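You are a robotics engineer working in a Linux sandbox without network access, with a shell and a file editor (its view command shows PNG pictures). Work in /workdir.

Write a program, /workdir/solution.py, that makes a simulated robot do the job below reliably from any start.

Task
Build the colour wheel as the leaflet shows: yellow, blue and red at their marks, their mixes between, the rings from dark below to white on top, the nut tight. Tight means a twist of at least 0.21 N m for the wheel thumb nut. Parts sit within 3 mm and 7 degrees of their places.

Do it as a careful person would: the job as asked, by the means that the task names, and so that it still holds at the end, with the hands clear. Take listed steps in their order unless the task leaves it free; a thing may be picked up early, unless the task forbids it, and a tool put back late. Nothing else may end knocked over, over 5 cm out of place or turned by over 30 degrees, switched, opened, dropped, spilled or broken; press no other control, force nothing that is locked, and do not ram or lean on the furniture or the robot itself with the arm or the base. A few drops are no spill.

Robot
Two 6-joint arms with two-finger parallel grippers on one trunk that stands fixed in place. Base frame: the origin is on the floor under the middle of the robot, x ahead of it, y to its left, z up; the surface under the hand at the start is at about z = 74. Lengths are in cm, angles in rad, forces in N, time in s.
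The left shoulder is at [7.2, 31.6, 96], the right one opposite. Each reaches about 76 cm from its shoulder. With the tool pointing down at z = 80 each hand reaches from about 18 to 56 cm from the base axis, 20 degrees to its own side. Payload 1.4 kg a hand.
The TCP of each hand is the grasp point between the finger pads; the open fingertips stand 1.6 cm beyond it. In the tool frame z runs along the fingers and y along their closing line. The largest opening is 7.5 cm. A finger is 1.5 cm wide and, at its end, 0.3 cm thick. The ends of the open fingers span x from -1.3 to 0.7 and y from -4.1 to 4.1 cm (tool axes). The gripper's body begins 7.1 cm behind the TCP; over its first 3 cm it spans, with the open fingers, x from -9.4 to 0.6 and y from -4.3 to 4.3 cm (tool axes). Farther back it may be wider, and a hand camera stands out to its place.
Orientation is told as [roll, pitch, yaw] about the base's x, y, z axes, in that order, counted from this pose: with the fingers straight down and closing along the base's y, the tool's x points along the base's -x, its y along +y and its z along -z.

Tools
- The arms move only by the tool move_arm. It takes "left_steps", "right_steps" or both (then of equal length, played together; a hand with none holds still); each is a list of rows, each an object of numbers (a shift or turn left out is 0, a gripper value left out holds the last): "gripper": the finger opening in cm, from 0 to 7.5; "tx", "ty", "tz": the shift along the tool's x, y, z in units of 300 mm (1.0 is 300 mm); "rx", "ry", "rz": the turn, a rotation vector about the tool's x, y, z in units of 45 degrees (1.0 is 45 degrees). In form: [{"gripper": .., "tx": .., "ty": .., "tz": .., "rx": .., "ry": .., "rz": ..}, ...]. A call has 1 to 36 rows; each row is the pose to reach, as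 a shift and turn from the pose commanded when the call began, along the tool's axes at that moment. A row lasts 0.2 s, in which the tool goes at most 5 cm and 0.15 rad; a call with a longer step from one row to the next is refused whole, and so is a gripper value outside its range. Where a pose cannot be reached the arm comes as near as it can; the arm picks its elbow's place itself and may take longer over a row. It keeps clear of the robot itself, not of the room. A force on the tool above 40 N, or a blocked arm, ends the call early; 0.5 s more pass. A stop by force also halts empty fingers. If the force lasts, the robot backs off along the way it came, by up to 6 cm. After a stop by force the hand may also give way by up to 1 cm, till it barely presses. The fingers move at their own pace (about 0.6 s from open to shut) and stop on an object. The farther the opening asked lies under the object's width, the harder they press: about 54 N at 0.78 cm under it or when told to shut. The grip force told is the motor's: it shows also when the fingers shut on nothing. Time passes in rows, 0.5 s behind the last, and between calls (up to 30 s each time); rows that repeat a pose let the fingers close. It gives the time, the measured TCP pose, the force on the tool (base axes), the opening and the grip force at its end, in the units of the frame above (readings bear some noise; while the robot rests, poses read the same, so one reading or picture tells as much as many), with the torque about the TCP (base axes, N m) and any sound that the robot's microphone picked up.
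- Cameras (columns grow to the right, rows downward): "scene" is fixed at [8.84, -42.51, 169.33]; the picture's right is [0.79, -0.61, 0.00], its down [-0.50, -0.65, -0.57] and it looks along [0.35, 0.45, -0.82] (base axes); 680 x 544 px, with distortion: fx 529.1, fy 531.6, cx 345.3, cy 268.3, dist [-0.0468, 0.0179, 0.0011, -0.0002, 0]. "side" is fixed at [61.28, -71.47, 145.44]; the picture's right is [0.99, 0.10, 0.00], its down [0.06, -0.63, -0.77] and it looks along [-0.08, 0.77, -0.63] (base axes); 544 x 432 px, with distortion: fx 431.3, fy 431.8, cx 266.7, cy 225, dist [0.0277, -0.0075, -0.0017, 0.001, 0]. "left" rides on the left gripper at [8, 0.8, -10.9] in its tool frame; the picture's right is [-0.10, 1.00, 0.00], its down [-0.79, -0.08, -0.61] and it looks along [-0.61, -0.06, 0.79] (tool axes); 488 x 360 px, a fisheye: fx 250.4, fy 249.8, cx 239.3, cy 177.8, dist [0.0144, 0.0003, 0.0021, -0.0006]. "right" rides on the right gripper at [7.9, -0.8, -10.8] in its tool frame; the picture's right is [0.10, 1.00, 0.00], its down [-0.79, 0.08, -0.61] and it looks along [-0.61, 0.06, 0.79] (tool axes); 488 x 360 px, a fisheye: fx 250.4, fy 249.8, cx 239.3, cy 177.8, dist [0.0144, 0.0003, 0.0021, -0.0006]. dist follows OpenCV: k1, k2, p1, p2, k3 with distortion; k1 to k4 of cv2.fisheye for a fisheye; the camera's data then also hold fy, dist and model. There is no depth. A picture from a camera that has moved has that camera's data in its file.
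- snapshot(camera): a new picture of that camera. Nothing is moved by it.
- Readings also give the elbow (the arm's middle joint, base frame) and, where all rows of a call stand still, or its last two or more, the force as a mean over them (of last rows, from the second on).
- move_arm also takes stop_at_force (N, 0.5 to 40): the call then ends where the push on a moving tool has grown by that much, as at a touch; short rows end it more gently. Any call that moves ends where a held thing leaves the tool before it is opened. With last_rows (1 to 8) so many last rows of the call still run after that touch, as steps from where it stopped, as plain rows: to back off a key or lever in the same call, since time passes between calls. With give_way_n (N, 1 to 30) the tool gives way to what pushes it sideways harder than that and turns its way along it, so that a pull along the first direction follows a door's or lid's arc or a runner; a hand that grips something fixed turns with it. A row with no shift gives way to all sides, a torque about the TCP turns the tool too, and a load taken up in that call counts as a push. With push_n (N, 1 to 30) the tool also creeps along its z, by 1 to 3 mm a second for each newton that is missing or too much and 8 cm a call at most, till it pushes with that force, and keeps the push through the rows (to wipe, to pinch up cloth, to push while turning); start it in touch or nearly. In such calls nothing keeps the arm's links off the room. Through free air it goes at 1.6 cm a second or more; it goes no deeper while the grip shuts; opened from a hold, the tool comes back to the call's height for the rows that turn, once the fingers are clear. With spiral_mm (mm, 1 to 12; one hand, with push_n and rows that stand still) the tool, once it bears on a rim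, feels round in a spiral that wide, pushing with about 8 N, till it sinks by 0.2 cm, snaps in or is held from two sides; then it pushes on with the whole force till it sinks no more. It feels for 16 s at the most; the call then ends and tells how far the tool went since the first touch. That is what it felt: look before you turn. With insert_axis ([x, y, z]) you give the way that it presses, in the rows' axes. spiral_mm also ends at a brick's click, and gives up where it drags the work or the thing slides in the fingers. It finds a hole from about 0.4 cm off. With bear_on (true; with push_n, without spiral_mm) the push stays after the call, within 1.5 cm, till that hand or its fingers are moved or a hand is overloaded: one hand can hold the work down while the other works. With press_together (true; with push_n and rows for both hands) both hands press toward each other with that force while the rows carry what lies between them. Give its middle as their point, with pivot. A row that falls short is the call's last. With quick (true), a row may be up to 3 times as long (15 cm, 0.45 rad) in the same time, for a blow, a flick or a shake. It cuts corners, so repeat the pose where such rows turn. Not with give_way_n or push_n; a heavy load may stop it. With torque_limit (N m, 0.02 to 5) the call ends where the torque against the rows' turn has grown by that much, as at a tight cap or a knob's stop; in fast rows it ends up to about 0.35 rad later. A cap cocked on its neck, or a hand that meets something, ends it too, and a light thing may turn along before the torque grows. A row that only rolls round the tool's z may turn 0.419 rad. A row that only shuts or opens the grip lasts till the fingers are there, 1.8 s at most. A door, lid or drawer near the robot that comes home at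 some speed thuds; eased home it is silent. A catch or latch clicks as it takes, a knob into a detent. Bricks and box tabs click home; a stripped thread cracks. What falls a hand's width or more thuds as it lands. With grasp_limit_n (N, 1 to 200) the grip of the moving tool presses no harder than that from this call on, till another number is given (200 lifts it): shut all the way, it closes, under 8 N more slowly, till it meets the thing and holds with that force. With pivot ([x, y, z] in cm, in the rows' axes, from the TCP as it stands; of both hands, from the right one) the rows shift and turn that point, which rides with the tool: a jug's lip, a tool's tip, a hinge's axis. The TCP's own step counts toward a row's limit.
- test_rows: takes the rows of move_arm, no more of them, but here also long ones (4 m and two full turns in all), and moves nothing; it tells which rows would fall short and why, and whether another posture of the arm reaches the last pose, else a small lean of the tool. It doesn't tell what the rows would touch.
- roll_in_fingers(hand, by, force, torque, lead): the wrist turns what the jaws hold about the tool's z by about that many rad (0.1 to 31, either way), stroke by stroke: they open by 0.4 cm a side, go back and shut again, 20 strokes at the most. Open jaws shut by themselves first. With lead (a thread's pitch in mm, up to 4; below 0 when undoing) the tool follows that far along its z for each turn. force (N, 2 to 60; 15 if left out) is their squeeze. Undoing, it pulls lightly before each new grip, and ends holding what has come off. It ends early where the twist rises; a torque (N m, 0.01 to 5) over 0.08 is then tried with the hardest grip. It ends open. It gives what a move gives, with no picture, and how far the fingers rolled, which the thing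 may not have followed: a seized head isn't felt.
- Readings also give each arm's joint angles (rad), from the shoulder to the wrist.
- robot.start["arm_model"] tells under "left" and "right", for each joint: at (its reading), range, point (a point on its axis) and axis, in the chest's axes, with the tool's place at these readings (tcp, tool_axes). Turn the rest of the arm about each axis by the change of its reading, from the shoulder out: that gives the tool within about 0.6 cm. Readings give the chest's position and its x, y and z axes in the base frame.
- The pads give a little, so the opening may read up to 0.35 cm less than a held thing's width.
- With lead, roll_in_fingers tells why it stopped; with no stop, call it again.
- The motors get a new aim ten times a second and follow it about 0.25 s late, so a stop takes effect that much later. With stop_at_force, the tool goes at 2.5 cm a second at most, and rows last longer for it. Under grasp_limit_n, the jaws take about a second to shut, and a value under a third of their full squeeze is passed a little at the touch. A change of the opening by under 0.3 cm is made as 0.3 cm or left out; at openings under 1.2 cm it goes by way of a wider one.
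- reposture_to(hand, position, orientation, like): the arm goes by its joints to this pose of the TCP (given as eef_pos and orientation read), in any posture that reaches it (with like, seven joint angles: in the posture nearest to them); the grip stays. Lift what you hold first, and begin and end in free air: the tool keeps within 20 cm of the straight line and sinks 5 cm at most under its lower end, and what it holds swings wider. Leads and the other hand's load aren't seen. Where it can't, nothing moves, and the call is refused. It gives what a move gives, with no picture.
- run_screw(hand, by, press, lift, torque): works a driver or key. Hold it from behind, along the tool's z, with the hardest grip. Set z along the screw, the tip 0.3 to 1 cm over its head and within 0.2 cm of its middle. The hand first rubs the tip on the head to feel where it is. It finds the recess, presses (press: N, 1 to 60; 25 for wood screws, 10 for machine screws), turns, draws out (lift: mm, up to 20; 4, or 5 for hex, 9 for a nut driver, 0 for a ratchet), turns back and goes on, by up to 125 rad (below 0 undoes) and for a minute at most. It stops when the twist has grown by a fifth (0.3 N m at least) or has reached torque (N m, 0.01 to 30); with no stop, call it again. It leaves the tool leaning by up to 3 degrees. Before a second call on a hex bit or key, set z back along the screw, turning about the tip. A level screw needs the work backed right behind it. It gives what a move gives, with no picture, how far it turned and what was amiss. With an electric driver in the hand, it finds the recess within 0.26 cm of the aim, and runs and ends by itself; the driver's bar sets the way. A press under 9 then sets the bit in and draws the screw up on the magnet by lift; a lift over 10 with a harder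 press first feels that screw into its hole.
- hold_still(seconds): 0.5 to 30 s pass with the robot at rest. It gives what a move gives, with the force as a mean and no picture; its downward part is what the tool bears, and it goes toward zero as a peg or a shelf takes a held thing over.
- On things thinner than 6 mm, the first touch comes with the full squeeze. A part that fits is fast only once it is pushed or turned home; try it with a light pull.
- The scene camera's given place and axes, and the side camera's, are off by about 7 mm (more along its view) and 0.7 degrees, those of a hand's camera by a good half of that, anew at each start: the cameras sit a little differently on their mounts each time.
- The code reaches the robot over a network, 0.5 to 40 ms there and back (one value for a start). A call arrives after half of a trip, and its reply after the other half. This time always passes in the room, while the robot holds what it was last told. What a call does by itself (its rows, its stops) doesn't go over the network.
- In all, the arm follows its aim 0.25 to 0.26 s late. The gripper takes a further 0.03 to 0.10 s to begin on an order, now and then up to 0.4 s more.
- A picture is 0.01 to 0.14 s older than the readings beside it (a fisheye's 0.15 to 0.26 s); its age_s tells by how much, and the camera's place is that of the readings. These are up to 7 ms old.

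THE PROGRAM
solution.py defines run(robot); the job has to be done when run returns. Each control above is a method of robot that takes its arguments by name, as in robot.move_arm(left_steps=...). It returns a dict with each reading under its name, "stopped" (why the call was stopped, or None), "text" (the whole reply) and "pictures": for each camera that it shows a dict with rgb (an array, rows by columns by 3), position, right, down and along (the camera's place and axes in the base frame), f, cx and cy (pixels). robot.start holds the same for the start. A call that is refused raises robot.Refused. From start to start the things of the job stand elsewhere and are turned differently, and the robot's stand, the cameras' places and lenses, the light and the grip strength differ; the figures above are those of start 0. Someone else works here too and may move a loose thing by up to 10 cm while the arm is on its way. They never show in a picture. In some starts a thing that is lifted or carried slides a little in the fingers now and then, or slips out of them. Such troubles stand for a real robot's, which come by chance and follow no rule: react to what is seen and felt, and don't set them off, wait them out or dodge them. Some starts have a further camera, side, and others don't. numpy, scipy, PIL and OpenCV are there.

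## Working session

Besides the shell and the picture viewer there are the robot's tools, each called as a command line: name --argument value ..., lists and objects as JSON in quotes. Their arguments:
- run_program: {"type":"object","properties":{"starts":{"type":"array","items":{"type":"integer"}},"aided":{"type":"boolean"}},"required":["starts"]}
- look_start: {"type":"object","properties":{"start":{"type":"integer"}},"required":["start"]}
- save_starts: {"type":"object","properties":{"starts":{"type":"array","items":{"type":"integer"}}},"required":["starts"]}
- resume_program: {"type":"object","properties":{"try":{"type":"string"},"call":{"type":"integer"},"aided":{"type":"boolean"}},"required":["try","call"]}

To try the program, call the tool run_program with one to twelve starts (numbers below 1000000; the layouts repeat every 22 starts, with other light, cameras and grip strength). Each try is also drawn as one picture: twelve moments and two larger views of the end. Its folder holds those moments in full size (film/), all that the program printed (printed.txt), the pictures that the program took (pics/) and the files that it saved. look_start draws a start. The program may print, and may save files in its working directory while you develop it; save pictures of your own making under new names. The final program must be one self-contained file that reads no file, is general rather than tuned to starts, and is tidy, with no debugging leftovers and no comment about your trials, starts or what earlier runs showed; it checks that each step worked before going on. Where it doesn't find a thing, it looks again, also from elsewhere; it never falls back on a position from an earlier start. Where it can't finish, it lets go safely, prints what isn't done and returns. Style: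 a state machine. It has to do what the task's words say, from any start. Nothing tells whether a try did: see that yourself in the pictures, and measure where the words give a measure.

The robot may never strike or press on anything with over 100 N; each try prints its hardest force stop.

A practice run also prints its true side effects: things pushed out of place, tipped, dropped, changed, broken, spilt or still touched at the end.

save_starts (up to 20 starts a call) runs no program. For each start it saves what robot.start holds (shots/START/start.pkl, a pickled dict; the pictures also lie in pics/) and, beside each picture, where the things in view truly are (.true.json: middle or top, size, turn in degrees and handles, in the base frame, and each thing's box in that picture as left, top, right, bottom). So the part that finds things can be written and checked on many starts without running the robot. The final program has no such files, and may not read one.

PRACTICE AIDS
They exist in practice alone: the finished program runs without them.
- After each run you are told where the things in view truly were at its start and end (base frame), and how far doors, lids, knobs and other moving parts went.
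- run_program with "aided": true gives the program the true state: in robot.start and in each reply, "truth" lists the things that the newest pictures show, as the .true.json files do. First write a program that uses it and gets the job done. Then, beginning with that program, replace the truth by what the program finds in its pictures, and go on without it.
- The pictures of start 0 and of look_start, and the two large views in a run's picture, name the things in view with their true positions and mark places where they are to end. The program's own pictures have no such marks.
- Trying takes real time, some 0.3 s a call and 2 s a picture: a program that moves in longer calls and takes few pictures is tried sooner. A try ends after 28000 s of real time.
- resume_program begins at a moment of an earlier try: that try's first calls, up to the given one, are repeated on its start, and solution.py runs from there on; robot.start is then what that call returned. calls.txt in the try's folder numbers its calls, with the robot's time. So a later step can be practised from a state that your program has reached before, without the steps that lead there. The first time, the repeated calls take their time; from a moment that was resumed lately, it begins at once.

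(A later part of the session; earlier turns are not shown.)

```bash
cd /workdir && ls && ls runs | tail -20 && wc -l src/*.py && cat mk.sh
```

```text
dev
mk.sh
pics
runs
shots
solution.py
src
src_021
src_022
src_030
src_old1
start0
v
022_start27
022_start28
022_start3
022_start34
022_start35
022_start36
022_start43
023_start27
024_start28
025_start28
026_start28
027_start24
028_start35
029_start28
030_start10
030_start15
030_start16
030_start7
030_start8
030_start9
  217 src/p1_geom.py
  311 src/p2_shapes.py
  210 src/p3_find.py
  217 src/p4_arm.py
  364 src/p5_plan.py
  619 src/p6_job.py
 1938 total
#!/bin/bash
# mk.sh [config file]: builds solution.py with the dev shim
cd /workdir; python - "$@" <<'P'
import sys,glob
s=''.join(open(f).read() for f in sorted(glob.glob('src/p[0-9]*.py')))
if sys.argv[1:]!=['final']: s+=open('dev/shim.py').read().replace('#CONFIG#',open(sys.argv[1]).read() if sys.argv[1:] else '')
compile(s,'s','exec');open('solution.py','w').write(s)
P
```

```bash
cd /workdir && cat src/p1_geom.py src/p2_shapes.py
```

```text
"""Builds the colour wheel: twelve blocks on their pegs, five rings on the post, the nut tight.

Lengths are in cm and angles in rad. Poses are 4 x 4 matrices in the robot's base frame.
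"""
import math
from collections import namedtuple
from itertools import product, takewhile

import cv2
import numpy as np
from scipy.optimize import least_squares, linear_sum_assignment, linprog
from scipy.spatial import ConvexHull
from scipy.spatial.transform import Rotation

cv2.setNumThreads(1)

# ---------------------------------------------------------------------------- geometry

DEG = math.pi / 180
EX, EY, UP = np.eye(3)
inv = np.linalg.inv
norm = np.linalg.norm


def unit(v):
    return np.asarray(v, float) / (norm(v, axis=-1, keepdims=True) + 1e-12)


def wrap(angle):
    return (angle + math.pi) % (2 * math.pi) - math.pi


def rot(vector):
    return cv2.Rodrigues(np.asarray(vector, float))[0]


def rotvec(R):
    return Rotation.from_matrix(R).as_rotvec()


def pose(R=None, p=(0, 0, 0)):
    T = np.eye(4)
    if R is not None:
        T[:3, :3] = R
    T[:3, 3] = p
    return T


def turn(vector):
    return pose(rot(vector))


def shift(vector):
    return pose(p=vector)


def apply(T, points):
    return np.asarray(points, float) @ T[:3, :3].T + T[:3, 3]


def nudge(T, step):
    """T shifted by step[:3] and turned about its own origin by step[3:], in base axes."""
    return pose(rot(step[3:]) @ T[:3, :3], T[:3, 3] + step[:3])


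def offset(T, origin):
    """The step that nudges origin to T."""
    return np.r_[T[:3, 3] - origin[:3, 3], rotvec(T[:3, :3] @ origin[:3, :3].T)]


def heading(v):
    return math.atan2(v[1], v[0])


def upright(p, yaw):
    return pose(rot(UP * yaw), p)


def level(T, z):
    """T set upright at a height."""
    return upright([T[0, 3], T[1, 3], z], heading(T[:3, 0]))


def raised(T, height):
    return shift(UP * height) @ T


def tilt_of(T):
    return math.acos(min(1.0, abs(T[2, 2])))


# ---------------------------------------------------------------------------- arm kinematics
# Joints: azimuth, shoulder, elbow, wrist pitch, wrist swing, roll.

SHOULDER = {'left': np.array([6.0, 30.0, 96.0]), 'right': np.array([6.0, -30.0, 96.0])}
SIDE = {'left': 1, 'right': -1}
Q_MIN = np.array([-2.583, -1.536, 0.035, -1.536, 0.035, -2.059])
Q_MAX = np.array([2.583, 2.059, 3.054, 1.536, 3.107, 2.059])
UPPER_ARM, FOREARM, FOREARM_BEND = 26.4, math.hypot(24.5, 6), math.atan2(6, 24.5)
TOOL_DOWN = np.diag([-1.0, 1.0, -1.0])


def chain(hand, q):
    """The tool's pose, and a point and the direction of each joint's axis."""
    base = rot(UP * q[0])
    fore = base @ rot(EY * (q[1] + q[2] - math.pi / 2))
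    wrist = base @ rot(EY * (q[1] + q[2] + q[3] - math.pi))
    swung = wrist @ rot(EX * (math.pi / 2 - q[4]))
    palm = swung @ rot(UP * -q[5])
    p1 = SHOULDER[hand] + 2 * base[:, 0]
    p2 = p1 + base @ [UPPER_ARM * math.sin(q[1]), 0, UPPER_ARM * math.cos(q[1])]
    p3 = p2 + fore @ [24.5, 0, 6]
    p4 = p3 - 7.4 * wrist[:, 2]
    points = np.array([SHOULDER[hand], p1, p2, p3, p4, p4])
    axes = np.array([UP, base[:, 1], base[:, 1], base[:, 1], -wrist[:, 0], -swung[:, 2]])
    return pose(palm @ TOOL_DOWN, p4 + palm @ [-4.4, 0, -16.63]), points, axes


def forward(hand, q):
    return chain(hand, q)[0]


def jacobian(hand, q):
    T, points, axes = chain(hand, q)
    return np.c_[np.cross(axes, T[:3, 3] - points), axes].T


def inverse(hand, T):
    """Joint angles for a pose, and by how much the arm could still stretch."""
    wrist = apply(T, [-4.4, 0, -16.63]) - SHOULDER[hand]
    azimuth = heading(wrist)
    palm = rot(UP * -azimuth) @ T[:3, :3] @ TOOL_DOWN
    pitch, swing = math.atan2(palm[0, 2], palm[2, 2]), math.asin(max(-1.0, min(1.0, palm[1, 2])))
    roll = -heading(rot(EX * swing) @ rot(EY * -pitch) @ palm[:, 0])
    x = math.hypot(wrist[0], wrist[1]) + 7.4 * math.sin(pitch) - 2
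    z = wrist[2] + 7.4 * math.cos(pitch)
    span = math.hypot(x, z)
    cosine = (span ** 2 - UPPER_ARM ** 2 - FOREARM ** 2) / (2 * UPPER_ARM * FOREARM)
    bend = math.acos(max(-1.0, min(1.0, cosine)))
    shoulder = math.atan2(x, z) - math.atan2(FOREARM * math.sin(bend), UPPER_ARM + FOREARM * math.cos(bend))
    elbow = bend + FOREARM_BEND
    q = np.array([azimuth, shoulder, elbow, pitch + math.pi - shoulder - elbow, swing + math.pi / 2, roll])
    return q, UPPER_ARM + FOREARM - span


def tool_axes(azimuth, lean, roll=0.0):
    """Fingers down, leaning outward along the azimuth, then rolled."""
    return rot(UP * azimuth) @ rot(EY * -lean) @ rot(UP * roll) @ TOOL_DOWN


# ---------------------------------------------------------------------------- pictures

GAMMA = 2.2


def sample(image, uv):
    """Bilinear lookup of an array of pixel positions."""
    flat = uv.reshape(-1, 2).astype(np.float32)
    grid = np.r_[flat, np.zeros((-len(flat) % 512, 2), np.float32)].reshape(-1, 512, 2)
    values = cv2.remap(image, grid, None, cv2.INTER_LINEAR, borderMode=cv2.BORDER_REPLICATE)
    return values.reshape((-1,) + image.shape[2:])[:len(flat)].reshape(uv.shape[:-1] + image.shape[2:])


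class View:
    """A picture with its lens, its camera's pose and a mask of what shows nothing of the scene."""

    def __init__(self, picture):
        self.rgb = np.asarray(picture['rgb'])
        u, _, vt = np.linalg.svd(np.array([picture['right'], picture['down'], picture['along']], float).T)
        self.T = pose(u @ vt, picture['position'])
        self.focal = np.array([picture['f'], picture.get('fy', picture['f'])])
        self.centre = np.array([picture['cx'], picture['cy']])
        self.dist = np.r_[picture.get('dist', []), np.zeros(5)]
        self.fisheye = picture.get('model') == 'fisheye'
        self.blind = np.ones(self.rgb.shape[:2], np.float32)
        self.blind[3:-3, 3:-3] = 0
        if self.fisheye:
            y, x = np.indices(self.blind.shape)
            self.blind[np.hypot(x - self.centre[0], y - self.centre[1]) > 1.03 * self.focal[0]] = 1
        self.balance(np.array([205.0, 197.0, 180.0]))

    def balance(self, white):
        """Scales the colours so that the wheel's white face reads (1, 1, 1)."""
        image = (self.rgb / white).astype(np.float32)
        self.light = cv2.GaussianBlur(image ** GAMMA, (0, 0), 0.6)
        self.hsv = cv2.cvtColor(cv2.GaussianBlur(image, (0, 0), 0.85), cv2.COLOR_RGB2HSV)

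    @property
    def eye(self):
        return self.T[:3, 3]

    def lens(self, X):
        """Pixels of points given in the camera's axes."""
        k = self.dist
        if self.fisheye:
            radius = np.hypot(X[..., 0], X[..., 1]) + 1e-9
            angle = np.arctan2(radius, X[..., 2])
            a2 = np.minimum(angle ** 2, 2.0)
            gain = angle * (1 + a2 * (k[0] + a2 * (k[1] + a2 * (k[2] + a2 * k[3])))) / radius
            return X[..., :2] * gain[..., None] * self.focal + self.centre
        depth = np.maximum(X[..., 2], 1.0)
        x, y = X[..., 0] / depth, X[..., 1] / depth
        r2 = np.minimum(x * x + y * y, 1.5)
        gain = 1 + r2 * (k[0] + r2 * (k[1] + r2 * k[4]))
        return np.stack([x * gain + 2 * k[2] * x * y + k[3] * (r2 + 2 * x * x),
                         y * gain + k[2] * (r2 + 2 * y * y) + 2 * k[3] * x * y], -1) * self.focal + self.centre

    def project(self, points):
        return self.lens((np.asarray(points, float) - self.eye) @ self.T[:3, :3])

    def cover(self, points, grow):
        """Marks the convex outline of these points as blind."""
        mask = np.zeros(self.blind.shape, np.uint8)
        outline = cv2.convexHull(self.project(points).round().astype(np.int32))
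        cv2.fillConvexPoly(mask, outline, 1)
        cv2.polylines(mask, [outline], True, 1, 2 * grow + 1)
        self.blind[mask > 0] = 1


# ---------------------------------------------------------------------------- shapes

# Colours against the wheel's white: hue and its tolerance (degrees), ranges of saturation and of value.
COLOURS = {
    'yellow': (53, 7, 0.50, 1.1, 0.2, 2.0), 'lime': (74, 12, 0.40, 1.1, 0.14, 2.0),
    'green': (133, 25, 0.33, 1.1, 0.08, 2.0), 'teal': (184, 18, 0.30, 1.1, 0.10, 2.0),
    'blue': (221, 10, 0.35, 1.1, 0.10, 2.0), 'indigo': (242, 11, 0.25, 1.1, 0.08, 2.0),
    'violet': (275, 17, 0.30, 1.1, 0.08, 2.0), 'magenta': (327, 15, 0.35, 1.1, 0.12, 2.0),
    'red': (357.5, 7.5, 0.42, 1.1, 0.12, 2.0), 'vermilion': (11.5, 7, 0.50, 1.1, 0.16, 2.0),
    'orange': (26, 7, 0.56, 1.1, 0.25, 2.0), 'amber': (41, 7, 0.56, 1.1, 0.25, 2.0),
    'black': (0, 999, -0.2, 0.36, 0.01, 0.45), 'umber': (23, 10, 0.24, 0.72, 0.08, 0.70),
    'ochre': (36, 8, 0.47, 0.95, 0.22, 2.0), 'sand': (39, 10, 0.20, 0.60, 0.25, 2.0),
    'white': (0, 999, -0.2, 0.25, 0.30, 2.0), 'nut': (46, 16, 0.16, 1.1, 0.12, 2.0),
    'glint': (0, 999, -0.2, 0.40, 1.05, 3.0), 'peg': (30, 20, 0.22, 1.1, 0.15, 2.0),
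    'board': (0, 999, -0.2, 0.17, 0.30, 2.0),
}


def likeness(hsv, colour):
    """How well pixels match a colour, from 0 to 1."""
    hue, tolerance, pale, strong, dark, bright = colour
    off = ((hsv[..., 0] - hue + 180) % 360 - 180) / tolerance
    saturation = np.minimum(hsv[..., 1] - pale, strong - hsv[..., 1]) / 0.12
    value = np.minimum(hsv[..., 2] / dark - 1, 1 - hsv[..., 2] / bright) / 0.25
    return np.clip(saturation + 0.5, 0, 1) * np.clip(value + 0.5, 0, 1) / (1 + off ** 4)


# What an edge looks like: the border of a colour, the same but also a fold within it,
# darker on its left, lighter on its left, a thin printed line.
BORDER, FOLD, DARK, LIGHT, LINE = range(5)
EDGE = np.dtype([('point', float, 3), ('along', float, 3), ('left', float, 3), ('right', float, 3),
                 ('kind', int), ('colour', float, 6)])


def edge(a, b, count, kind, left=UP, right=-UP, colour='white'):
    """Samples along an edge, with the normals of the faces to its left and right."""
    a, b = np.asarray(a, float), np.asarray(b, float)
    samples = np.zeros(count, EDGE)
    share = (np.arange(count) + 1) / (count + 1) if count > 1 else np.array([0.3])
    samples['point'], samples['along'] = a + share[:, None] * (b - a), unit(b - a)
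    samples['left'], samples['right'], samples['kind'], samples['colour'] = left, right, kind, COLOURS[colour]
    return samples


def loop(corners, z, spacing, kind, up=1, colour='white'):
    """Samples round an outline drawn anticlockwise on a face that looks up or down."""
    corners = np.c_[corners, np.full(len(corners), z)][::up]
    return np.concatenate([edge(a, b, max(1, round(norm(b - a) / spacing)), kind, UP * up, -UP * up, colour)
                           for a, b in zip(corners, np.roll(corners, -1, 0))])


def circle(radius, count):
    angles = np.arange(count) * 2 * math.pi / count
    return np.c_[np.cos(angles), np.sin(angles)] * radius * (1 + (math.pi / count) ** 2 / 2.4)


def oblong(x, half_x, half_y):
    return np.array([[x - half_x, -half_y], [x + half_x, -half_y], [x + half_x, half_y], [x - half_x, half_y]])


def extrude(outline, low, high):
    return np.array([[x, y, z] for z in (low, high) for x, y in outline])


def planes(points):
    equations = ConvexHull(points).equations
    return equations[np.unique(equations.round(4), axis=0, return_index=True)[1]]


class Shape:
    """Edge samples, and the convex solids that can hide them."""

    def __init__(self, edges, solids=()):
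        self.edges, self.solids = np.concatenate(edges), list(solids)

    def moved(self, T):
        edges = self.edges.copy()
        edges['point'] = apply(T, edges['point'])
        for field in ('along', 'left', 'right'):
            edges[field] = edges[field] @ T[:3, :3].T
        return Shape([edges], [solid @ inv(T) for solid in self.solids])

    def __add__(self, other):
        return Shape([self.edges, other.edges], self.solids + other.solids)

    def hidden(self, eye):
        rays, hidden = self.edges['point'] - eye, np.zeros(len(self.edges), bool)
        for solid in self.solids:
            rate = rays @ solid[:, :3].T + 1e-9
            crossing = -(solid[:, :3] @ eye + solid[:, 3] + 0.02) / rate
            hidden |= np.where(rate < 0, crossing, 0).max(1) < np.where(rate > 0, crossing, 1).min(1).clip(None, 1)
        return hidden

    def seen(self, eye):
        """The samples in sight, each running with the face that shows on its left."""
        edges = self.edges[~self.hidden(eye)]
        sight = unit(eye - edges['point'])
        left, right = (sight * edges['left']).sum(1), (sight * edges['right']).sum(1)
        folded = (left > 0) & (right > 0)
        edges['along'][left <= 0] *= -1
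        edges['kind'][(edges['kind'] == FOLD) & ~folded] = BORDER
        flat = (edges['left'] * edges['right']).sum(1) < -0.99
        return edges[np.where(flat, left > 0.1, np.where(folded, (edges['kind'] == FOLD) &
                                                         (np.minimum(left, right) > 0.12), (left > 0) | (right > 0)))]


def prism(outline, low, high, spacing, colour, kind=FOLD, top=True):
    edges, corners = [], np.c_[outline, np.zeros(len(outline))]
    normals = unit(np.cross(np.roll(corners, -1, 0) - corners, UP))
    for i, (a, b) in enumerate(zip(corners, np.roll(corners, -1, 0))):
        count = max(1, round(norm(b - a) / spacing))
        if top:
            edges.append(edge(a + UP * high, b + UP * high, count, kind, UP, normals[i], colour))
        edges.append(edge(b + UP * low, a + UP * low, count, kind, -UP, normals[i], colour))
        edges.append(edge(a + UP * low, a + UP * high, max(2, round((high - low) / spacing)),
                          kind if len(outline) == 4 else BORDER, normals[i - 1], normals[i], colour))
    return Shape(edges, [planes(extrude(outline, low, high))])


TABLE_Z, BOARD_Z, DISC_Z = 74.0, 75.2, 76.9
BOARD_HALF = np.array([16.0, 43.2])
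TABLE_HALF = 61.0       # from the middle of the board to the table's ends; there is a wall at the left one
LEAFLET = oblong(28.5, 7.5, 22.5)   # where it stands, in the board's axes
DISC_RADIUS, INNER_RADIUS, PEG_RADIUS, PEG_HEIGHT, POST_HEIGHT = 13.0, 6.23, 8.25, 1.35, 9.5
HUES = ['yellow', 'lime', 'green', 'teal', 'blue', 'indigo',
        'violet', 'magenta', 'red', 'vermilion', 'orange', 'amber']
RINGS = ['black', 'umber', 'ochre', 'sand', 'white']
LEAFLET_ORDER = ['red', 'blue', 'yellow', 'orange', 'violet', 'green',
                 'indigo', 'teal', 'lime', 'amber', 'vermilion', 'magenta'] + RINGS + ['nut']
WEDGE = math.tan(15 * DEG)


class Part:
    """A block, a ring or the nut: its shape about its middle, its seat on the wheel, and where it is."""

    def __init__(self, name, colour=None):
        self.name, self.colour, self.round = name, COLOURS[colour or name], name not in HUES
        if self.round:
            self.width, self.height = (3.16, 1.4) if name == 'nut' else (4.4, 1.6)
            outline, hole = circle(self.width / 2, 24), circle(0.45 if name == 'nut' else 0.55, 12)
            self.seat = shift(UP * (1.6 * (RINGS + ['nut']).index(name) + self.height / 2))
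        else:
            index = HUES.index(name)
            self.width, self.height = (5.3, 3.9, 4.6, 3.9)[index % 4], 1.8
            half, inner = self.width / 2, INNER_RADIUS * WEDGE - 0.092
            outer = inner + self.width * WEDGE
            outline = np.array([[-half, -inner], [half, -outer], [half, outer], [-half, inner]])
            hole = oblong(2.0 - half, 0.86, 0.46)
            self.seat = turn(UP * -30 * DEG * index) @ shift([INNER_RADIUS + half, 0, 0.9])
        top = self.height / 2
        self.corners, self.hole = extrude(outline, -top, top), hole.mean(0)
        self.body = prism(outline, -top + 0.3 * (name == 'nut'), top, 0.5, colour or name)    # the nut has a collar
        self.shape = self.body + Shape([loop(hole, top, 0.3, DARK), loop(hole, -top, 0.3, DARK, -1)])
        self.T = None
        self.fitted = False


def wheel_shape():
    """The bare base about the middle of its face, the yellow mark along x."""
    post = planes(extrude(circle(0.45, 8), 0, POST_HEIGHT))
    shape = Shape([loop(circle(DISC_RADIUS, 120), 0, 1, LIGHT)], [post])
    for index, name in enumerate(HUES):
        near, far = INNER_RADIUS, INNER_RADIUS + Part(name).width
        edges = [edge([near, -near * WEDGE, 0], [near, near * WEDGE, 0], 5, LINE),
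                 edge([far, -far * WEDGE, 0], [far, far * WEDGE, 0], 9, LINE),
                 edge([near, near * WEDGE, 0], [near + 3.9, (near + 3.9) * WEDGE, 0], 5, LINE)]
        if index % 4 == 0:
            edges.append(loop([[11.7, -1.8], [12.7, -1.55], [12.7, 1.55], [11.7, 1.8]], 0, 0.5, BORDER, colour=name))
        peg = prism(oblong(PEG_RADIUS, 0.8, 0.4), 0, 1.2, 0.5, 'peg', BORDER, top=False)
        shape += (Shape(edges) + peg).moved(turn(UP * -30 * DEG * index))
    return shape


# One finger in tool axes, y counted outward from the pad: its outline as the hand camera sees it, and its bulk.
FINGER = np.array([[-3.98, 0.11, -2.55], [-0.42, 0, 1.62], [0.87, 0.07, 1.62], [0.86, 0.66, -1.47], [0.9, 2.09, -5.03]])
FINGER_TIP = np.array([[0.87, 0, 1.62], [0.87, 0.15, 1.62], [-0.42, 0, 1.62], [-0.42, 0.15, 1.62],
                       [0.86, 0.66, -1.5], [0.86, 0, -1.5], [-3.1, 0.1, -1.5], [-3.1, 0.66, -1.5]])
FINGER_ROOT = np.r_[FINGER_TIP[4:], [[0.9, 2.2, -5], [0.9, 2.6, -7], [0.9, 0.2, -7], [-7, 0.2, -5.8], [-7, 2.6, -7]]]
PALM = np.array([[x, y, z] for x, z in ((0.95, -6.2), (0.95, -10), (-3, -13)) for y in np.linspace(-6, 6, 7)])
MOUNT_AXES = np.array([[-0.0975, -0.787, -0.6095], [0.9952, -0.077, -0.0597], [0, -0.6122, 0.7907]])


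def finger_points(points, side, opening):
    return (points + [0, opening / 2, 0]) * [1, side, 1]


def finger_shape(opening):
    edges = []
    for side in (1, -1):
        corners = finger_points(FINGER, side, opening)
        for i, count in enumerate((10, 2, 6, 10)):
            a, b = corners[i:i + 2][::-side]
            edges.append(edge(a, b, count, DARK, EX, -EX))
    return Shape(edges)


def nominal_mount(hand):
    side = SIDE[hand]
    u, _, vt = np.linalg.svd(np.diag([1, side, 1]) @ MOUNT_AXES @ np.diag([side, 1, 1]))
    return pose(u @ vt, [8.02, 0.785 * side, -10.95])


# ---------------------------------------------------------------------------- fitting shapes to pictures

Fit = namedtuple('Fit', 'T support count')
RANDOM = np.random.default_rng(0)


def outward(view, T, edges):
    """Pixels of edge samples, and steps to their right that are as long as the samples look."""
    points = apply(T, edges['point'])
    uv = view.project(points)
    return uv, (view.project(points + 0.02 * edges['along'] @ T[:3, :3].T) - uv)[:, ::-1] * [-1, 1]


def find_edges(view, T, edges, reach):
    """For each sample the best matching edge within reach pixels: its place, normal and weight."""
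    uv, normal = outward(view, T, edges)
    normal = unit(normal)
    steps = np.arange(-math.ceil(reach) - 3, math.ceil(reach) + 3.1, 0.5)
    line = uv[:, None] + steps[:, None] * normal[:, None]
    aside = normal[:, None, ::-1] * [-1, 1]
    light = (sample(view.light, line - aside) + sample(view.light, line) + sample(view.light, line + aside)) / 3
    rgb = light ** (1 / GAMMA)
    like = likeness(cv2.cvtColor(rgb, cv2.COLOR_RGB2HSV), edges['colour'].T[..., None])
    grey, blind = rgb.mean(2), sample(view.blind, line) > 0

    def at(profile, k):
        return profile[:, 6 + k:len(steps) - 6 + k]

    brightness = at(grey, -2) + at(grey, 2) + 0.1
    change = at(rgb, -2) - at(rgb, 2)
    contrast = norm(at(light, -2) - at(light, 2), axis=2)
    ridge = 3 * (np.minimum(at(grey, -5), at(grey, 5)) / 2 + (at(grey, -5) + at(grey, 5)) / 4 - at(grey, 0))
    plain = np.ptp(at(rgb, 0), axis=2) < 0.35 * at(rgb, 0).max(2)
    gate = np.choose(edges['kind'][:, None], [
        at(like, -4) * (1 - 0.6 * at(like, 4)), at(like, -4) * at(like, 4),
        change.sum(2) < 0, at(rgb, -2).min(2) > at(rgb, 2).min(2), plain])
    strength = np.where(edges['kind'][:, None] == LINE, ridge, contrast)
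    peak = np.zeros(strength.shape, bool)
    peak[:, 1:-1] = (strength[:, 1:-1] >= strength[:, 2:]) & (strength[:, 1:-1] > strength[:, :-2])
    relative = np.where(edges['kind'][:, None] == LINE, ridge, norm(change, axis=2)) / brightness
    quality = np.clip(relative - 0.04, 0, 0.3) * gate * (peak & ~at(blind, -3) & ~at(blind, 3))
    rows = np.arange(len(edges))
    best = (quality * np.exp(-(at(steps[None], 0) / reach) ** 2)).argmax(1).clip(1, strength.shape[1] - 2)
    before, top, after = (strength[rows, best + k] for k in (-1, 0, 1))
    fine = np.clip((before - after) / (2 * (before - 2 * top + after) - 1e-9), -0.5, 0.5)
    distance = steps[6 + best] + fine / 2
    in_sight = ~blind[:, len(steps) // 2]
    return uv + normal * distance[:, None], normal, np.clip(quality[rows, best] / 0.1, 0, 1) * in_sight, in_sight


def refine(view, shape, T, spread, prior=None, reaches=(4, 3, 2, 2)):
    """The pose near T that puts the shape's edges on the picture's, weighed against a prior pose."""
    prior = T if prior is None else prior
    stiffness = 1 / np.square(spread)
    for reach in reaches:
        edges = shape.seen(apply(inv(T), view.eye))
        if len(edges) < 4:
            return Fit(T, 0.0, 0)
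        target, normal, weight, in_sight = find_edges(view, T, edges, reach)
        for _ in range(3):
            points = apply(T, edges['point'])
            uv = view.project(points)
            error = ((target - uv) * normal).sum(1)
            slope = np.stack([((view.project(points + 0.01 * e) - uv) * normal).sum(1) for e in np.eye(3)], 1) / 0.01
            J = np.c_[slope, np.cross(points - T[:3, 3], slope)]
            w = weight / (1 + (error / (0.35 * reach)) ** 2) ** 2
            T = nudge(T, np.linalg.solve(J.T @ (J * w[:, None]) + np.diag(stiffness),
                                         J.T @ (w * error) - stiffness * offset(T, prior)))
    agreed = weight / (1 + error ** 4)
    length = norm(outward(view, T, edges)[1], axis=1)
    counted = (in_sight & ((edges['kind'] != FOLD) | (agreed > 0.5))) * length / length.mean()
    return Fit(T, agreed @ counted / max(counted.sum(), 8), int((agreed > 0.3).sum()))


def search(view, shape, field, T, spread, polarity, pivot=None, blur=(0.5, 0.4, 0.3, 0.2), tries=200):
    """Random search about T for a pose whose edges follow a field; polarity tells by kind which side is high."""
    edges = shape.edges[np.isin(shape.edges['kind'], list(polarity)) & ~shape.hidden(apply(inv(T), view.eye))
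                        if len(shape.solids) > 1 else np.isin(shape.edges['kind'], list(polarity))]
    edges = edges[::1 + len(edges) // 160]
    pivot = T[:3, 3] if pivot is None else pivot
    sense = np.array([polarity[kind] for kind in edges['kind']])
    flat = (edges['left'] * edges['right']).sum(1) < -0.99
    layers = np.dstack([field, view.blind]).astype(np.float32)
    pixels_per_cm = view.focal[0] / norm(T[:3, 3] - view.eye)
    mean, covariance = np.zeros(6), np.diag(np.square(spread))
    for index, width in enumerate(blur):
        steps = RANDOM.multivariate_normal(mean, covariance, tries * (3 if index == 0 else 1), method='cholesky')
        steps[0] = mean
        turns = Rotation.from_rotvec(steps[:, 3:]).as_matrix()
        axes = view.T[:3, :3].T @ turns @ T[:3, :3]
        origins = (pivot + turns @ (T[:3, 3] - pivot) + steps[:, :3] - view.eye) @ view.T[:3, :3]
        points, along, left, right = (edges[name] @ axes.transpose(0, 2, 1)
                                      for name in ('point', 'along', 'left', 'right'))
        points = points + origins[:, None]
        facing = ((points * left).sum(2) < 0) * 1.0 - ((points * right).sum(2) < 0) * ~flat
        uv = view.lens(points)
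        along = view.lens(points + 0.02 * along) - uv
        length = abs(facing) * norm(along, axis=2) / (0.02 * pixels_per_cm)
        normal = unit(along)[..., ::-1] * [-1, 1] * facing[..., None] * max(1.0, width * pixels_per_cm)
        inside, outside = sample(layers, uv - normal), sample(layers, uv + normal)
        clear = np.clip(1 - 2 * (inside[..., 1] + outside[..., 1]), 0, 1)
        value = np.clip((inside[..., 0] - outside[..., 0]) * sense, -1, 1) * clear + 0.3 * (1 - clear)
        score = (value * length).sum(1) / (length.sum(1) + 1) - 0.01 * np.square(steps / spread).sum(1)
        elite = steps[np.argsort(-score)[:max(14, tries // 16)]]
        mean, covariance = elite[:7].mean(0), 1.3 * np.cov(elite.T) + np.diag(np.square(spread)) / 200
    R = rot(elite[0, 3:])
    return pose(R @ T[:3, :3], pivot + R @ (T[:3, 3] - pivot) + elite[0, :3]), score.max()
```

```bash
cd /workdir && cat src/p3_find.py
```

```text
def spread(sideways, vertical, tilt, yaw):
    return np.array([sideways, sideways, vertical, tilt * DEG, tilt * DEG, yaw * DEG])


def track_wheel(view, shape, T, doubt):
    """The wheel near T; doubt is how far off that may be, in cm."""
    best = refine(view, shape, T, spread(1, 1, 3, 3) * max(doubt, 0.5), reaches=(6, 4, 3, 2, 2))
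    whiteness = np.log(view.hsv[..., 2] * (1 - view.hsv[..., 1]) + 0.05) / 0.3
    for _ in range(3 if doubt > 0.5 or best.support < 0.6 else 0):
        guess = search(view, shape, whiteness, T, spread(1, 1, 3.5, 3.5) * max(doubt, 0.4) * 0.7,
                       {LIGHT: 1, BORDER: -1, FOLD: -1}, view.eye, (0.7, 0.55, 0.4, 0.3, 0.2, 0.15), 400)[0]
        best = max(best, refine(view, shape, guess, spread(1, 1, 3, 3) * max(doubt, 0.5), T), key=lambda f: f.support)
        if best.support > 0.7:
            break
    return best


def track_part(view, part, starts, doubt, rounds=(0.5, 0.4, 0.3, 0.2)):
    """The part near the best of several poses, each of which may be off by doubt."""
    field = likeness(view.hsv, part.colour)
    if part.name in ('white', 'nut', 'sand'):
        field *= np.clip(view.hsv[..., 2], 0, 1.2) ** (3 if part.name == 'white' else 0.5) * 1.3
    guesses = [(*search(view, part.shape, field, T, doubt, {BORDER: 1, FOLD: 1, DARK: -1}, blur=rounds), T)
               for T in starts]
    guesses.sort(key=lambda guess: -guess[1])
    reach = np.clip(0.25 * view.focal[0] / norm(starts[0][:3, 3] - view.eye), 2, 5)
    pairs = [(guess, T) for guess, _, T in guesses[:5]] + [(starts[0], starts[0])]
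    return max((refine(view, part.shape, guess, doubt, T, (reach, reach * 0.7, 2, 2)) for guess, T in pairs),
               key=lambda fit: fit.support)


def floor_under(points, board, wheel, margin=0.0):
    on_board = (abs(apply(inv(board), points)[:, :2]) < BOARD_HALF + margin).all(1)
    on_wheel = norm(points[:, :2] - wheel[:2, 3], axis=1) < DISC_RADIUS + margin
    return np.where(on_wheel, DISC_Z, np.where(on_board, BOARD_Z, TABLE_Z))


def open_table(points):
    """Which of these points, in the board's axes, lie over the table and not where the leaflet stands."""
    x, y = points[..., 0], abs(points[..., 1])
    return (y < TABLE_HALF) & ((x < LEAFLET[:, 0].min() + 1) | (y > LEAFLET[:, 1].max()))


def resting_poses(part, T, board, wheel):
    """How the part can lie at about the place and heading of T: flat, or tipped over an edge."""
    flat, poses = level(T, 0), []
    outline = apply(flat, part.body.edges['point'])
    for margin in (0, -0.8, 0.8):
        *slope, z = linprog([0, 0, 1], -np.c_[outline[:, :2] - T[:2, 3], np.ones(len(outline))],
                            -floor_under(outline, board, wheel, margin), bounds=(None, None)).x
        rest = nudge(flat, np.array([0, 0, z + part.height / 2, slope[1], -slope[0], 0]))
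        if all(norm(rest - other) > 0.25 for other in poses):
            poses.append(rest)
    return poses


def headings(part, T):
    return [T @ turn(UP * k * 45 * DEG) for k in range(1 if part.round else 8)]


def track_lying(view, part, T, board, wheel, doubt):
    """The part as it rests within about doubt cm of T, turned in any way."""
    starts = [rest for flat in headings(part, level(T, 0)) for rest in resting_poses(part, flat, board, wheel)]
    rough = track_part(view, part, starts, spread(doubt, 0.4, 5, 18))
    fit = track_part(view, part, resting_poses(part, rough.T, board, wheel), spread(0.3, 0.3, 1.5, 4), (0.3, 0.2))
    return fit if fit.support > rough.support - 0.1 else rough


def track_upended(view, part, T, board, wheel):
    """The part near the place of T as it stands on one of its sides or leans steeply."""
    floor, starts = floor_under(T[None, :3, 3], board, wheel)[0], []
    for side, tilt, yaw in product((0,) if part.round else (0, 105, 180, 255), (90, 45), range(0, 360, 45)):
        R = rot(UP * yaw * DEG) @ rot(EY * tilt * DEG) @ rot(UP * -side * DEG)
        starts.append(pose(R, [T[0, 3], T[1, 3], floor - (part.corners @ R.T)[:, 2].min()]))
    return track_part(view, part, starts, spread(1.2, 0.4, 8, 18))


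class TopView:
    """A picture laid out on a level grid over the table."""
    STEP = 0.4

    def __init__(self, view, z):
        x, y = np.meshgrid(np.arange(16, 82, self.STEP), np.arange(-72, 80, self.STEP), indexing='ij')
        self.points = np.stack([x, y, np.full_like(x, z)], -1)
        uv = view.project(self.points)
        self.hsv = cv2.cvtColor(sample(view.light, uv) ** (1 / GAMMA), cv2.COLOR_RGB2HSV)
        self.clear = (sample(view.blind, uv) == 0).astype(np.float32)

    def mean(self, field, inside, size):
        """The mean of a field over a region, given as a test of x and y, laid about every grid point."""
        steps = np.arange(-round(size / self.STEP), round(size / self.STEP) + 1) * self.STEP
        kernel = inside(*np.meshgrid(steps, steps, indexing='ij')).astype(np.float32)
        return cv2.filter2D((field * self.clear).astype(np.float32), -1, kernel / kernel.sum(),
                            borderType=cv2.BORDER_CONSTANT)

    def band(self, field, inner, outer):
        return self.mean(field, lambda x, y: (np.hypot(x, y) >= inner) & (np.hypot(x, y) <= outer), outer)

    def peaks(self, score, count, floor, apart):
        score, found = score.copy(), []
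        while len(found) < count and score.max() > floor:
            found.append(self.points[np.unravel_index(score.argmax(), score.shape)])
            score[norm(self.points - found[-1], axis=2) < apart] = floor
        return found


def white_of(view, wheel):
    """The colour of the wheel's face in this picture, if enough of it shows."""
    uv = view.project(apply(wheel, np.c_[np.r_[circle(4.5, 24), circle(11.9, 36)], np.zeros(60)]))
    colours = sample(view.rgb, uv)[sample(view.blind, uv) == 0].astype(float)
    if len(colours) < 16:
        return None
    return np.median(colours[colours.min(1) >= np.median(colours.min(1))], 0)


def find_wheel(view, shape, fitted):
    """The wheel anywhere on the table: a white disc, turned so that its three marks and its blocks match."""
    top = TopView(view, DISC_Z)
    white = top.hsv[..., 2] * (1 - top.hsv[..., 1])
    score = (top.band(white, 2.5, 6) + top.band(white, 11, 12.8)) / 2 - top.band(white, 13.5, 17)
    patches = [(name, 12.2, 0) for name in ('yellow', 'blue', 'red')]
    patches += [(part.name, 9.5, part.height) for part in fitted if not part.round]
    for name, _, _ in patches[3:]:
        score += np.minimum(top.band(likeness(top.hsv, COLOURS[name]), 5.5, 11), 0.05) * 2
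    fields = {name: likeness(view.hsv, COLOURS[name]) for name, _, _ in patches}
    best, yaws = Fit(None, 0.0, 0), np.arange(0, 360, 2) * DEG
    for centre in top.peaks(score, 8, 0.0, 8):
        match = 0
        for name, radius, height in patches:
            angles = yaws[:, None] + (np.linspace(-6, 6, 5) - 30 * HUES.index(name)) * DEG
            spots = centre + np.stack([radius * np.cos(angles), radius * np.sin(angles), height + 0 * angles], -1)
            match = match + sample(fields[name], view.project(spots)).mean(1)
        guess = upright(centre, yaws[np.argmax(match)])
        fit = refine(view, shape, guess, spread(1, 1, 0.8, 5), reaches=(4, 3, 3, 2, 2))
        if fit.support < 0.5 and match.max() > 0.3 * len(patches):
            for reach in (14, 8):
                fit = refine(view, shape, fit.T, spread(2, 1, 1.5, 8), guess, (reach, reach, reach / 2, 3, 2, 2))
        best = max(best, fit, key=lambda fit: fit.support)
        if best.support > 0.5:
            break
    return best


def find_board(view, wheel):
    """The grey board under the wheel: the pose of the middle of its top."""
    top = TopView(view, BOARD_Z)
    grey = likeness(top.hsv, COLOURS['board']) - 0.5

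    def inside(x, y, margin=0.0):
        return (abs(x) < BOARD_HALF[0] + margin) & (abs(y) < BOARD_HALF[1] + margin)

    score = (top.mean(grey, lambda x, y: inside(x, y) & ~inside(x, y, -3), 44)
             - top.mean(grey, lambda x, y: inside(x, y, 3) & ~inside(x, y), 47))
    score -= 0.03 * norm(top.points - wheel[:3, 3], axis=2)
    shape = Shape([loop(oblong(0, *BOARD_HALF), 0, 1.5, BORDER, colour='board')])
    fit = refine(view, shape, shift(top.peaks(score, 1, -9, 1)[0]), spread(1, 0.3, 0.3, 2), reaches=(5, 4, 3, 2))
    return level(fit.T, BOARD_Z)


def face_colour(view, part, T):
    """Hue, saturation and value of the part's upper face."""
    lift = part.height / 2 * np.sign(apply(inv(T), view.eye)[2])
    spots = np.c_[part.corners[:, :2] * 0.72, np.full(len(part.corners), lift)]
    rgb = np.median(sample(view.light, view.project(apply(T, spots))), 0) ** (1 / GAMMA)
    return cv2.cvtColor(rgb[None, None].astype(np.float32), cv2.COLOR_RGB2HSV)[0, 0]


def candidates(view, top, part, board, wheel, thorough):
    """Fits of the part at the places where its colour stands out, each with a score."""
    like = likeness(top.hsv, part.colour)
    if part.name == 'white':
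        like *= np.clip(top.hsv[..., 2], 0, 1.2) ** 3
    score = top.band(like, 0.7, part.width * 0.4) - 0.8 * top.band(like, part.width * 0.8, part.width * 0.8 + 1)
    if part.round:
        shade = np.log(top.hsv[..., 2] + 0.05)
        score += 0.7 * np.clip(top.band(shade, 0.8, 1.3) - top.band(shade, 0, 0.45), 0, 0.6) * top.band(like, 0.7, 1.5)
    found = []
    for spot in top.peaks(score, 3, max(0.2, 0.55 * score.max()), 3.5):
        z = floor_under(spot + np.c_[circle(2, 8), np.zeros(8)], board, wheel).mean() + part.height / 2
        place = view.eye + (spot - view.eye) * (z + part.height / 2 - view.eye[2]) / (spot[2] - view.eye[2])
        fit = track_lying(view, part, shift(place), board, wheel, 0.8)
        if thorough and fit.support < 0.4:
            fit = max(fit, track_upended(view, part, fit.T, board, wheel), key=lambda fit: fit.support)
        if sample(view.blind, view.project(apply(fit.T, part.corners))).mean() < 0.4:
            found.append((fit.support * likeness(face_colour(view, part, fit.T), part.colour), fit.T))
    return found


def find_parts(view, parts, board, wheel):
    """Poses by name of those of the parts that the picture shows; no two get the same thing.

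    The first part is also looked for as it would stand on a side.
    """
    top = TopView(view, BOARD_Z + 1.3)
    top.clear *= open_table(apply(inv(board), top.points))
    things, scores = [], {}
    for row, part in enumerate(parts):
        looks = [part, Part('nut', 'glint')] if part.name == 'nut' else [part]
        for score, T in (found for look in looks for found in candidates(view, top, look, board, wheel, row == 0)):
            column = next((i for i, p in enumerate(things) if norm(p - T[:3, 3]) < 3.0), len(things))
            things += [T[:3, 3]] * (column == len(things))
            if score > scores.get((row, column), (0.3,))[0]:
                scores[row, column] = score, T
    table = np.zeros((len(parts), len(things)))
    for key, (score, _) in scores.items():
        table[key] = score
    return {parts[row].name: scores[row, column][1] for row, column in zip(*linear_sum_assignment(-table))
            if (row, column) in scores}
```

```bash
cd /workdir && cat src/p4_arm.py
```

```text
# ---------------------------------------------------------------------------- the arms

STIFFNESS = np.array([80, 80, 80, 40, 10, 10])                  # N m/rad
FRICTION = np.array([7, 27, 18, 20, 17, 14]) / 1000             # how far a moving joint trails its aim
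BACKLASH = np.array([0.2, 0.11, 0.05, 0.16, 0.2, 0.22]) * DEG
SMALLEST_STEP = np.array([2, 3, 4, 5, 6, 8]) / 1000
AIM_MIN = np.maximum(Q_MIN + 0.005, [-9, -9, 0.3, -9, -9, -9])     # the elbow is never asked to be quite straight
# What the readings miss: joint offsets, sag under weight, the stand's pose, the tool's pose.
ERROR_MEAN = np.r_[np.array([0, 0.5, 0, -1, 0, 0, 0, 0.02, -0.03, 0.24, -0.1, 0]) * DEG,
                   0.2, 0, -0.1, 0, -0.5 * DEG, 0, 0, 0, -0.1, 0, 0, 0]
ERROR_SPREAD = np.r_[np.array([1.5, 1.5, 1.5, 3, 3, 3, 0.01, 0.04, 0.04, 0.25, 0.2, 0.01]) * DEG,
                     spread(1, 0.3, 0.3, 0.5), spread(0.06, 0.08, 0.3, 0.3)]

RESTS = {'left': (32 * DEG, [28, 44, 100]), 'right': (-50 * DEG, [23, -51, 100])}
NEAREST_WALL = 56.0     # how far left the arms may go until the board has shown where the table ends


class Interrupted(Exception):
    """A move ended early, or can't be made."""


def true_joints(q, errors):
    fore = q[1] + q[2] - math.pi / 2
    wrist = fore + q[3] - math.pi / 2
    on_wrist = -1.3 * math.sin(wrist) * math.sin(q[4])
    on_elbow = on_wrist + 5.5 * math.cos(fore - 0.2)
    weight = [0, on_elbow + 8 * math.sin(q[1]), on_elbow, on_wrist, -math.cos(wrist) * math.cos(q[4]), 0]
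    return q + errors[:6] + errors[6:12] * weight


def eased(count):
    t = np.arange(1, count + 1) / count
    return t * t * (3 - 2 * t)


class Arm:
    """One arm. Its joints are soft and stick, so each aim leads the wanted angle by the joint's friction."""

    def __init__(self, robot, hand):
        self.robot, self.hand = robot, hand
        self.mount, self.white = nominal_mount(hand), None
        self.lead = np.array([FRICTION, FRICTION]) + BACKLASH
        azimuth, place = RESTS[hand]
        self.rest = pose(tool_axes(azimuth, 8 * DEG), place)
        self.wall = NEAREST_WALL
        self.aim, self.astray, self.calibrated = None, True, False
        self.set_errors(ERROR_MEAN)
        self.read(robot.start)

    def set_errors(self, errors):
        self.errors = errors
        self.stand, self.wrist = nudge(np.eye(4), errors[12:18]), nudge(np.eye(4), errors[18:])

    def read(self, reply):
        self.reply, self.opening = reply, reply[self.hand + '_opening']
        motors = np.delete(reply[self.hand + '_joint angles'], 2)
        if self.hand == 'left':
            motors = motors * [-1, 1, 1, 1, -1, -1] + [0, 0, 0, 0, math.pi, 0]
        if self.aim is None:
            self.aim = motors
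        self.q = motors - BACKLASH * np.clip((self.aim - motors) / FRICTION, -1, 1)

    def pose_at(self, q):
        return self.stand @ forward(self.hand, true_joints(q, self.errors)) @ self.wrist

    @property
    def T(self):
        return self.pose_at(self.q)

    @property
    def shoulder(self):
        return apply(self.stand, SHOULDER[self.hand])

    @property
    def twist(self):
        """The torque on the tool about the vertical."""
        return self.reply[self.hand + '_torque'][2]

    def distance(self, place):
        return norm((place - self.shoulder)[:2])

    def solve(self, T):
        """Joints for a pose, and the room that is left to the arm's limits, roughly in cm."""
        wanted, slack = inverse(self.hand, inv(self.stand) @ T @ inv(self.wrist))
        q = 2 * wanted - true_joints(wanted, self.errors)
        q += wanted - true_joints(q, self.errors)
        camera = apply(T, [9.5, 0, -11.5]) - self.shoulder
        body_room = math.hypot(camera[0], camera[1]) - 12 + max(0.0, -8 - camera[2])
        wall_room = self.wall - 9.5 - apply(T, [-4.4, 0, -22])[1]
        return q, min(slack - 0.25, body_room, wall_room, 15 * (np.minimum(q - Q_MIN, Q_MAX - q).min() - 0.04))

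    def resync(self):
        """After a stop or a row that fell short the commanded pose is unknown; this sets it to where the arm stands."""
        T = forward(self.hand, self.q)
        angles = Rotation.from_matrix(T[:3, :3] @ TOOL_DOWN).as_euler('xyz')
        try:
            reply = self.robot.reposture_to(hand=self.hand, position=T[:3, 3].tolist(), orientation=angles.tolist())
        except self.robot.Refused:
            return
        self.aim, self.astray = None if reply['stopped'] else self.q, bool(reply['stopped'])
        self.read(reply)

    def command(self, aims, opening=None, **options):
        """Sends the aims as rows, with further rows between any that lie too far apart."""
        rows, last = [], self.aim
        for aim in aims:
            step = offset(forward(self.hand, aim), forward(self.hand, last))
            count = math.ceil(max(norm(step[:3]) / 4.6, norm(step[3:]) / 0.14, 1e-9))
            rows += [last + (aim - last) * (k + 1) / count for k in range(count)]
            last = aim
        for first in range(0, len(rows), 36):
            origin, steps = inv(forward(self.hand, self.aim)), []
            for aim in rows[first:first + 36]:
                T = origin @ forward(self.hand, aim)
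                values = np.r_[T[:3, 3] / 30, rotvec(T[:3, :3]) / (45 * DEG)].tolist()
                steps.append(dict(zip(('tx', 'ty', 'tz', 'rx', 'ry', 'rz'), values)))
                if opening is not None:
                    steps[-1]['gripper'] = float(np.clip(opening, 0, 7.5))
            reply = self.robot.move_arm(**{self.hand + '_steps': steps}, **options)
            if reply['stopped'] or 'out of reach' in reply['text']:
                self.aim, self.astray = None, True
                self.read(reply)
                raise Interrupted
            self.aim = aim
            self.read(reply)

    def follow(self, path, opening=None, force=(0, 0, 0), twist=(0, 0, 0), rest=3, **options):
        """Takes the joints along a path, the tool pushing with a force (N) and a twist (N m) in base axes."""
        path = np.array([self.q] + list(path))
        push, aims = np.clip(self.aim - self.q, -self.lead[1], self.lead[0]), []
        senses = np.sign(np.diff(path, axis=0).round(6)) * (np.ptp(path, axis=0) > SMALLEST_STEP)
        for last, q, sense in zip(path, path[1:], senses):
            load = jacobian(self.hand, q).T @ np.r_[np.divide(force, 100), twist] / STIFFNESS
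            wanted = np.where(sense == 0, push, np.where(sense > 0, self.lead[0], -self.lead[1]))
            reversal = np.linspace(push, wanted, 1 + math.ceil(abs(wanted - push).max() / 0.035 - 0.3))[1:]
            aims += list(last + reversal + load) + [q + wanted + load]
            push = wanted
        self.command(np.clip(aims + aims[-1:] * rest, AIM_MIN, Q_MAX - 0.005), opening, **options)

    def travel(self, path, opening=None):
        """Follows a path through free air, and learns each joint's friction from how far it trails at the end."""
        if self.astray:
            self.resync()
        self.follow(path, opening)
        self.astray |= (abs(self.aim - self.q) > FRICTION + 0.035).any()
        run = path[-1] - path[max(-5, -len(path))]
        trail = (self.aim - self.q) * np.sign(run)
        for lead, driven in zip(self.lead, (run > 0.025, run < -0.025)):
            lead += 0.25 * np.clip(trail - lead, -0.4 * FRICTION, 0.4 * FRICTION) * driven

    def leg(self, a, b):
        """An eased path from one set of joint angles to another."""
        step = offset(self.pose_at(b), self.pose_at(a))
        count = math.ceil(1.5 * max(norm(step[:3]) / 3.8, norm(step[3:]) / 0.125, abs(b - a).max() / 0.125) + 2)
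        return [a + (b - a) * share for share in eased(count)]

    def slide(self, goal, pace=0.8, start=None, **options):
        """Straight to a pose, at about pace cm a row."""
        start = self.T if start is None else start
        step = offset(goal, start)
        count = math.ceil(max(norm(step[:3]) / pace, norm(step[3:]) / 0.06) + 2)
        self.follow([self.solve(nudge(start, step * share))[0] for share in eased(count)], **options)

    def swing(self, centre, hold, angle, **options):
        """Turns the tool about the z axis of a pose; hold is the tool in that pose's axes."""
        shares = eased(math.ceil(abs(angle) / (5.5 * DEG)) + 2)
        self.follow([self.solve(centre @ turn(UP * angle * share) @ hold)[0] for share in shares], **options)

    def senses(self, goal):
        """The way in which each joint turns as the tool comes down to a pose."""
        return np.where(self.solve(goal)[0] >= self.solve(raised(goal, 2))[0], 1, -1)

    def settle(self, goal, senses, rise=2.0):
        """Comes down to a pose from above, each joint from a given side, so that its friction and play repeat."""
        end, top = self.solve(goal)[0], self.solve(raised(goal, rise))[0]
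        down = np.maximum((end - top) * senses, 0) * senses
        swing = np.maximum(0.022 - abs(down), 0) * senses
        early = np.r_[eased(3), np.ones(4)]
        path = [end - down * (1 - share) - swing * (1 - part) for share, part in zip(eased(7), early)]
        self.follow(self.leg(self.q, end - down) + [end - down - swing] + path)

    def grip(self, opening, squeeze=200):
        self.command([self.aim] * (4 if squeeze == 200 else 8), opening, grasp_limit_n=squeeze)

    def look(self, masked=True):
        view = View(self.robot.snapshot(camera=self.hand)['pictures'][self.hand])
        if self.white is not None:
            view.balance(self.white)
        view.T = self.mount
        if masked:
            view.cover(PALM, 3)
            for side in (1, -1):
                for points in (FINGER_TIP, FINGER_ROOT):
                    view.cover(finger_points(points, side, self.opening), 2)
        view.T = self.T @ self.mount
        return view

    def find_fingers(self):
        """Learns where the hand camera really sits, from the outline of the open fingers."""
        view = self.look(masked=False)
        view.T = self.mount
        fit = refine(view, finger_shape(self.opening), np.eye(4), spread(0.3, 0.3, 1.5, 1.5), reaches=(16, 10, 6, 3, 2))
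        if fit.support > 0.75:
            self.mount = inv(fit.T) @ self.mount
        return fit.support > 0.75

    def calibrate(self, sightings):
        """Fits the arm's errors to pairs of joint angles and the pose in which the tool truly was."""
        def misfit(errors):
            self.set_errors(errors)
            misses = [offset(self.pose_at(q), T) / spread(0.12, 0.12, 0.25, 0.25) for q, T in sightings]
            return np.r_[np.ravel(misses), (errors - ERROR_MEAN) / ERROR_SPREAD]

        self.set_errors(least_squares(misfit, self.errors, x_scale=ERROR_SPREAD, loss='soft_l1', f_scale=2,
                                      max_nfev=8).x)
```

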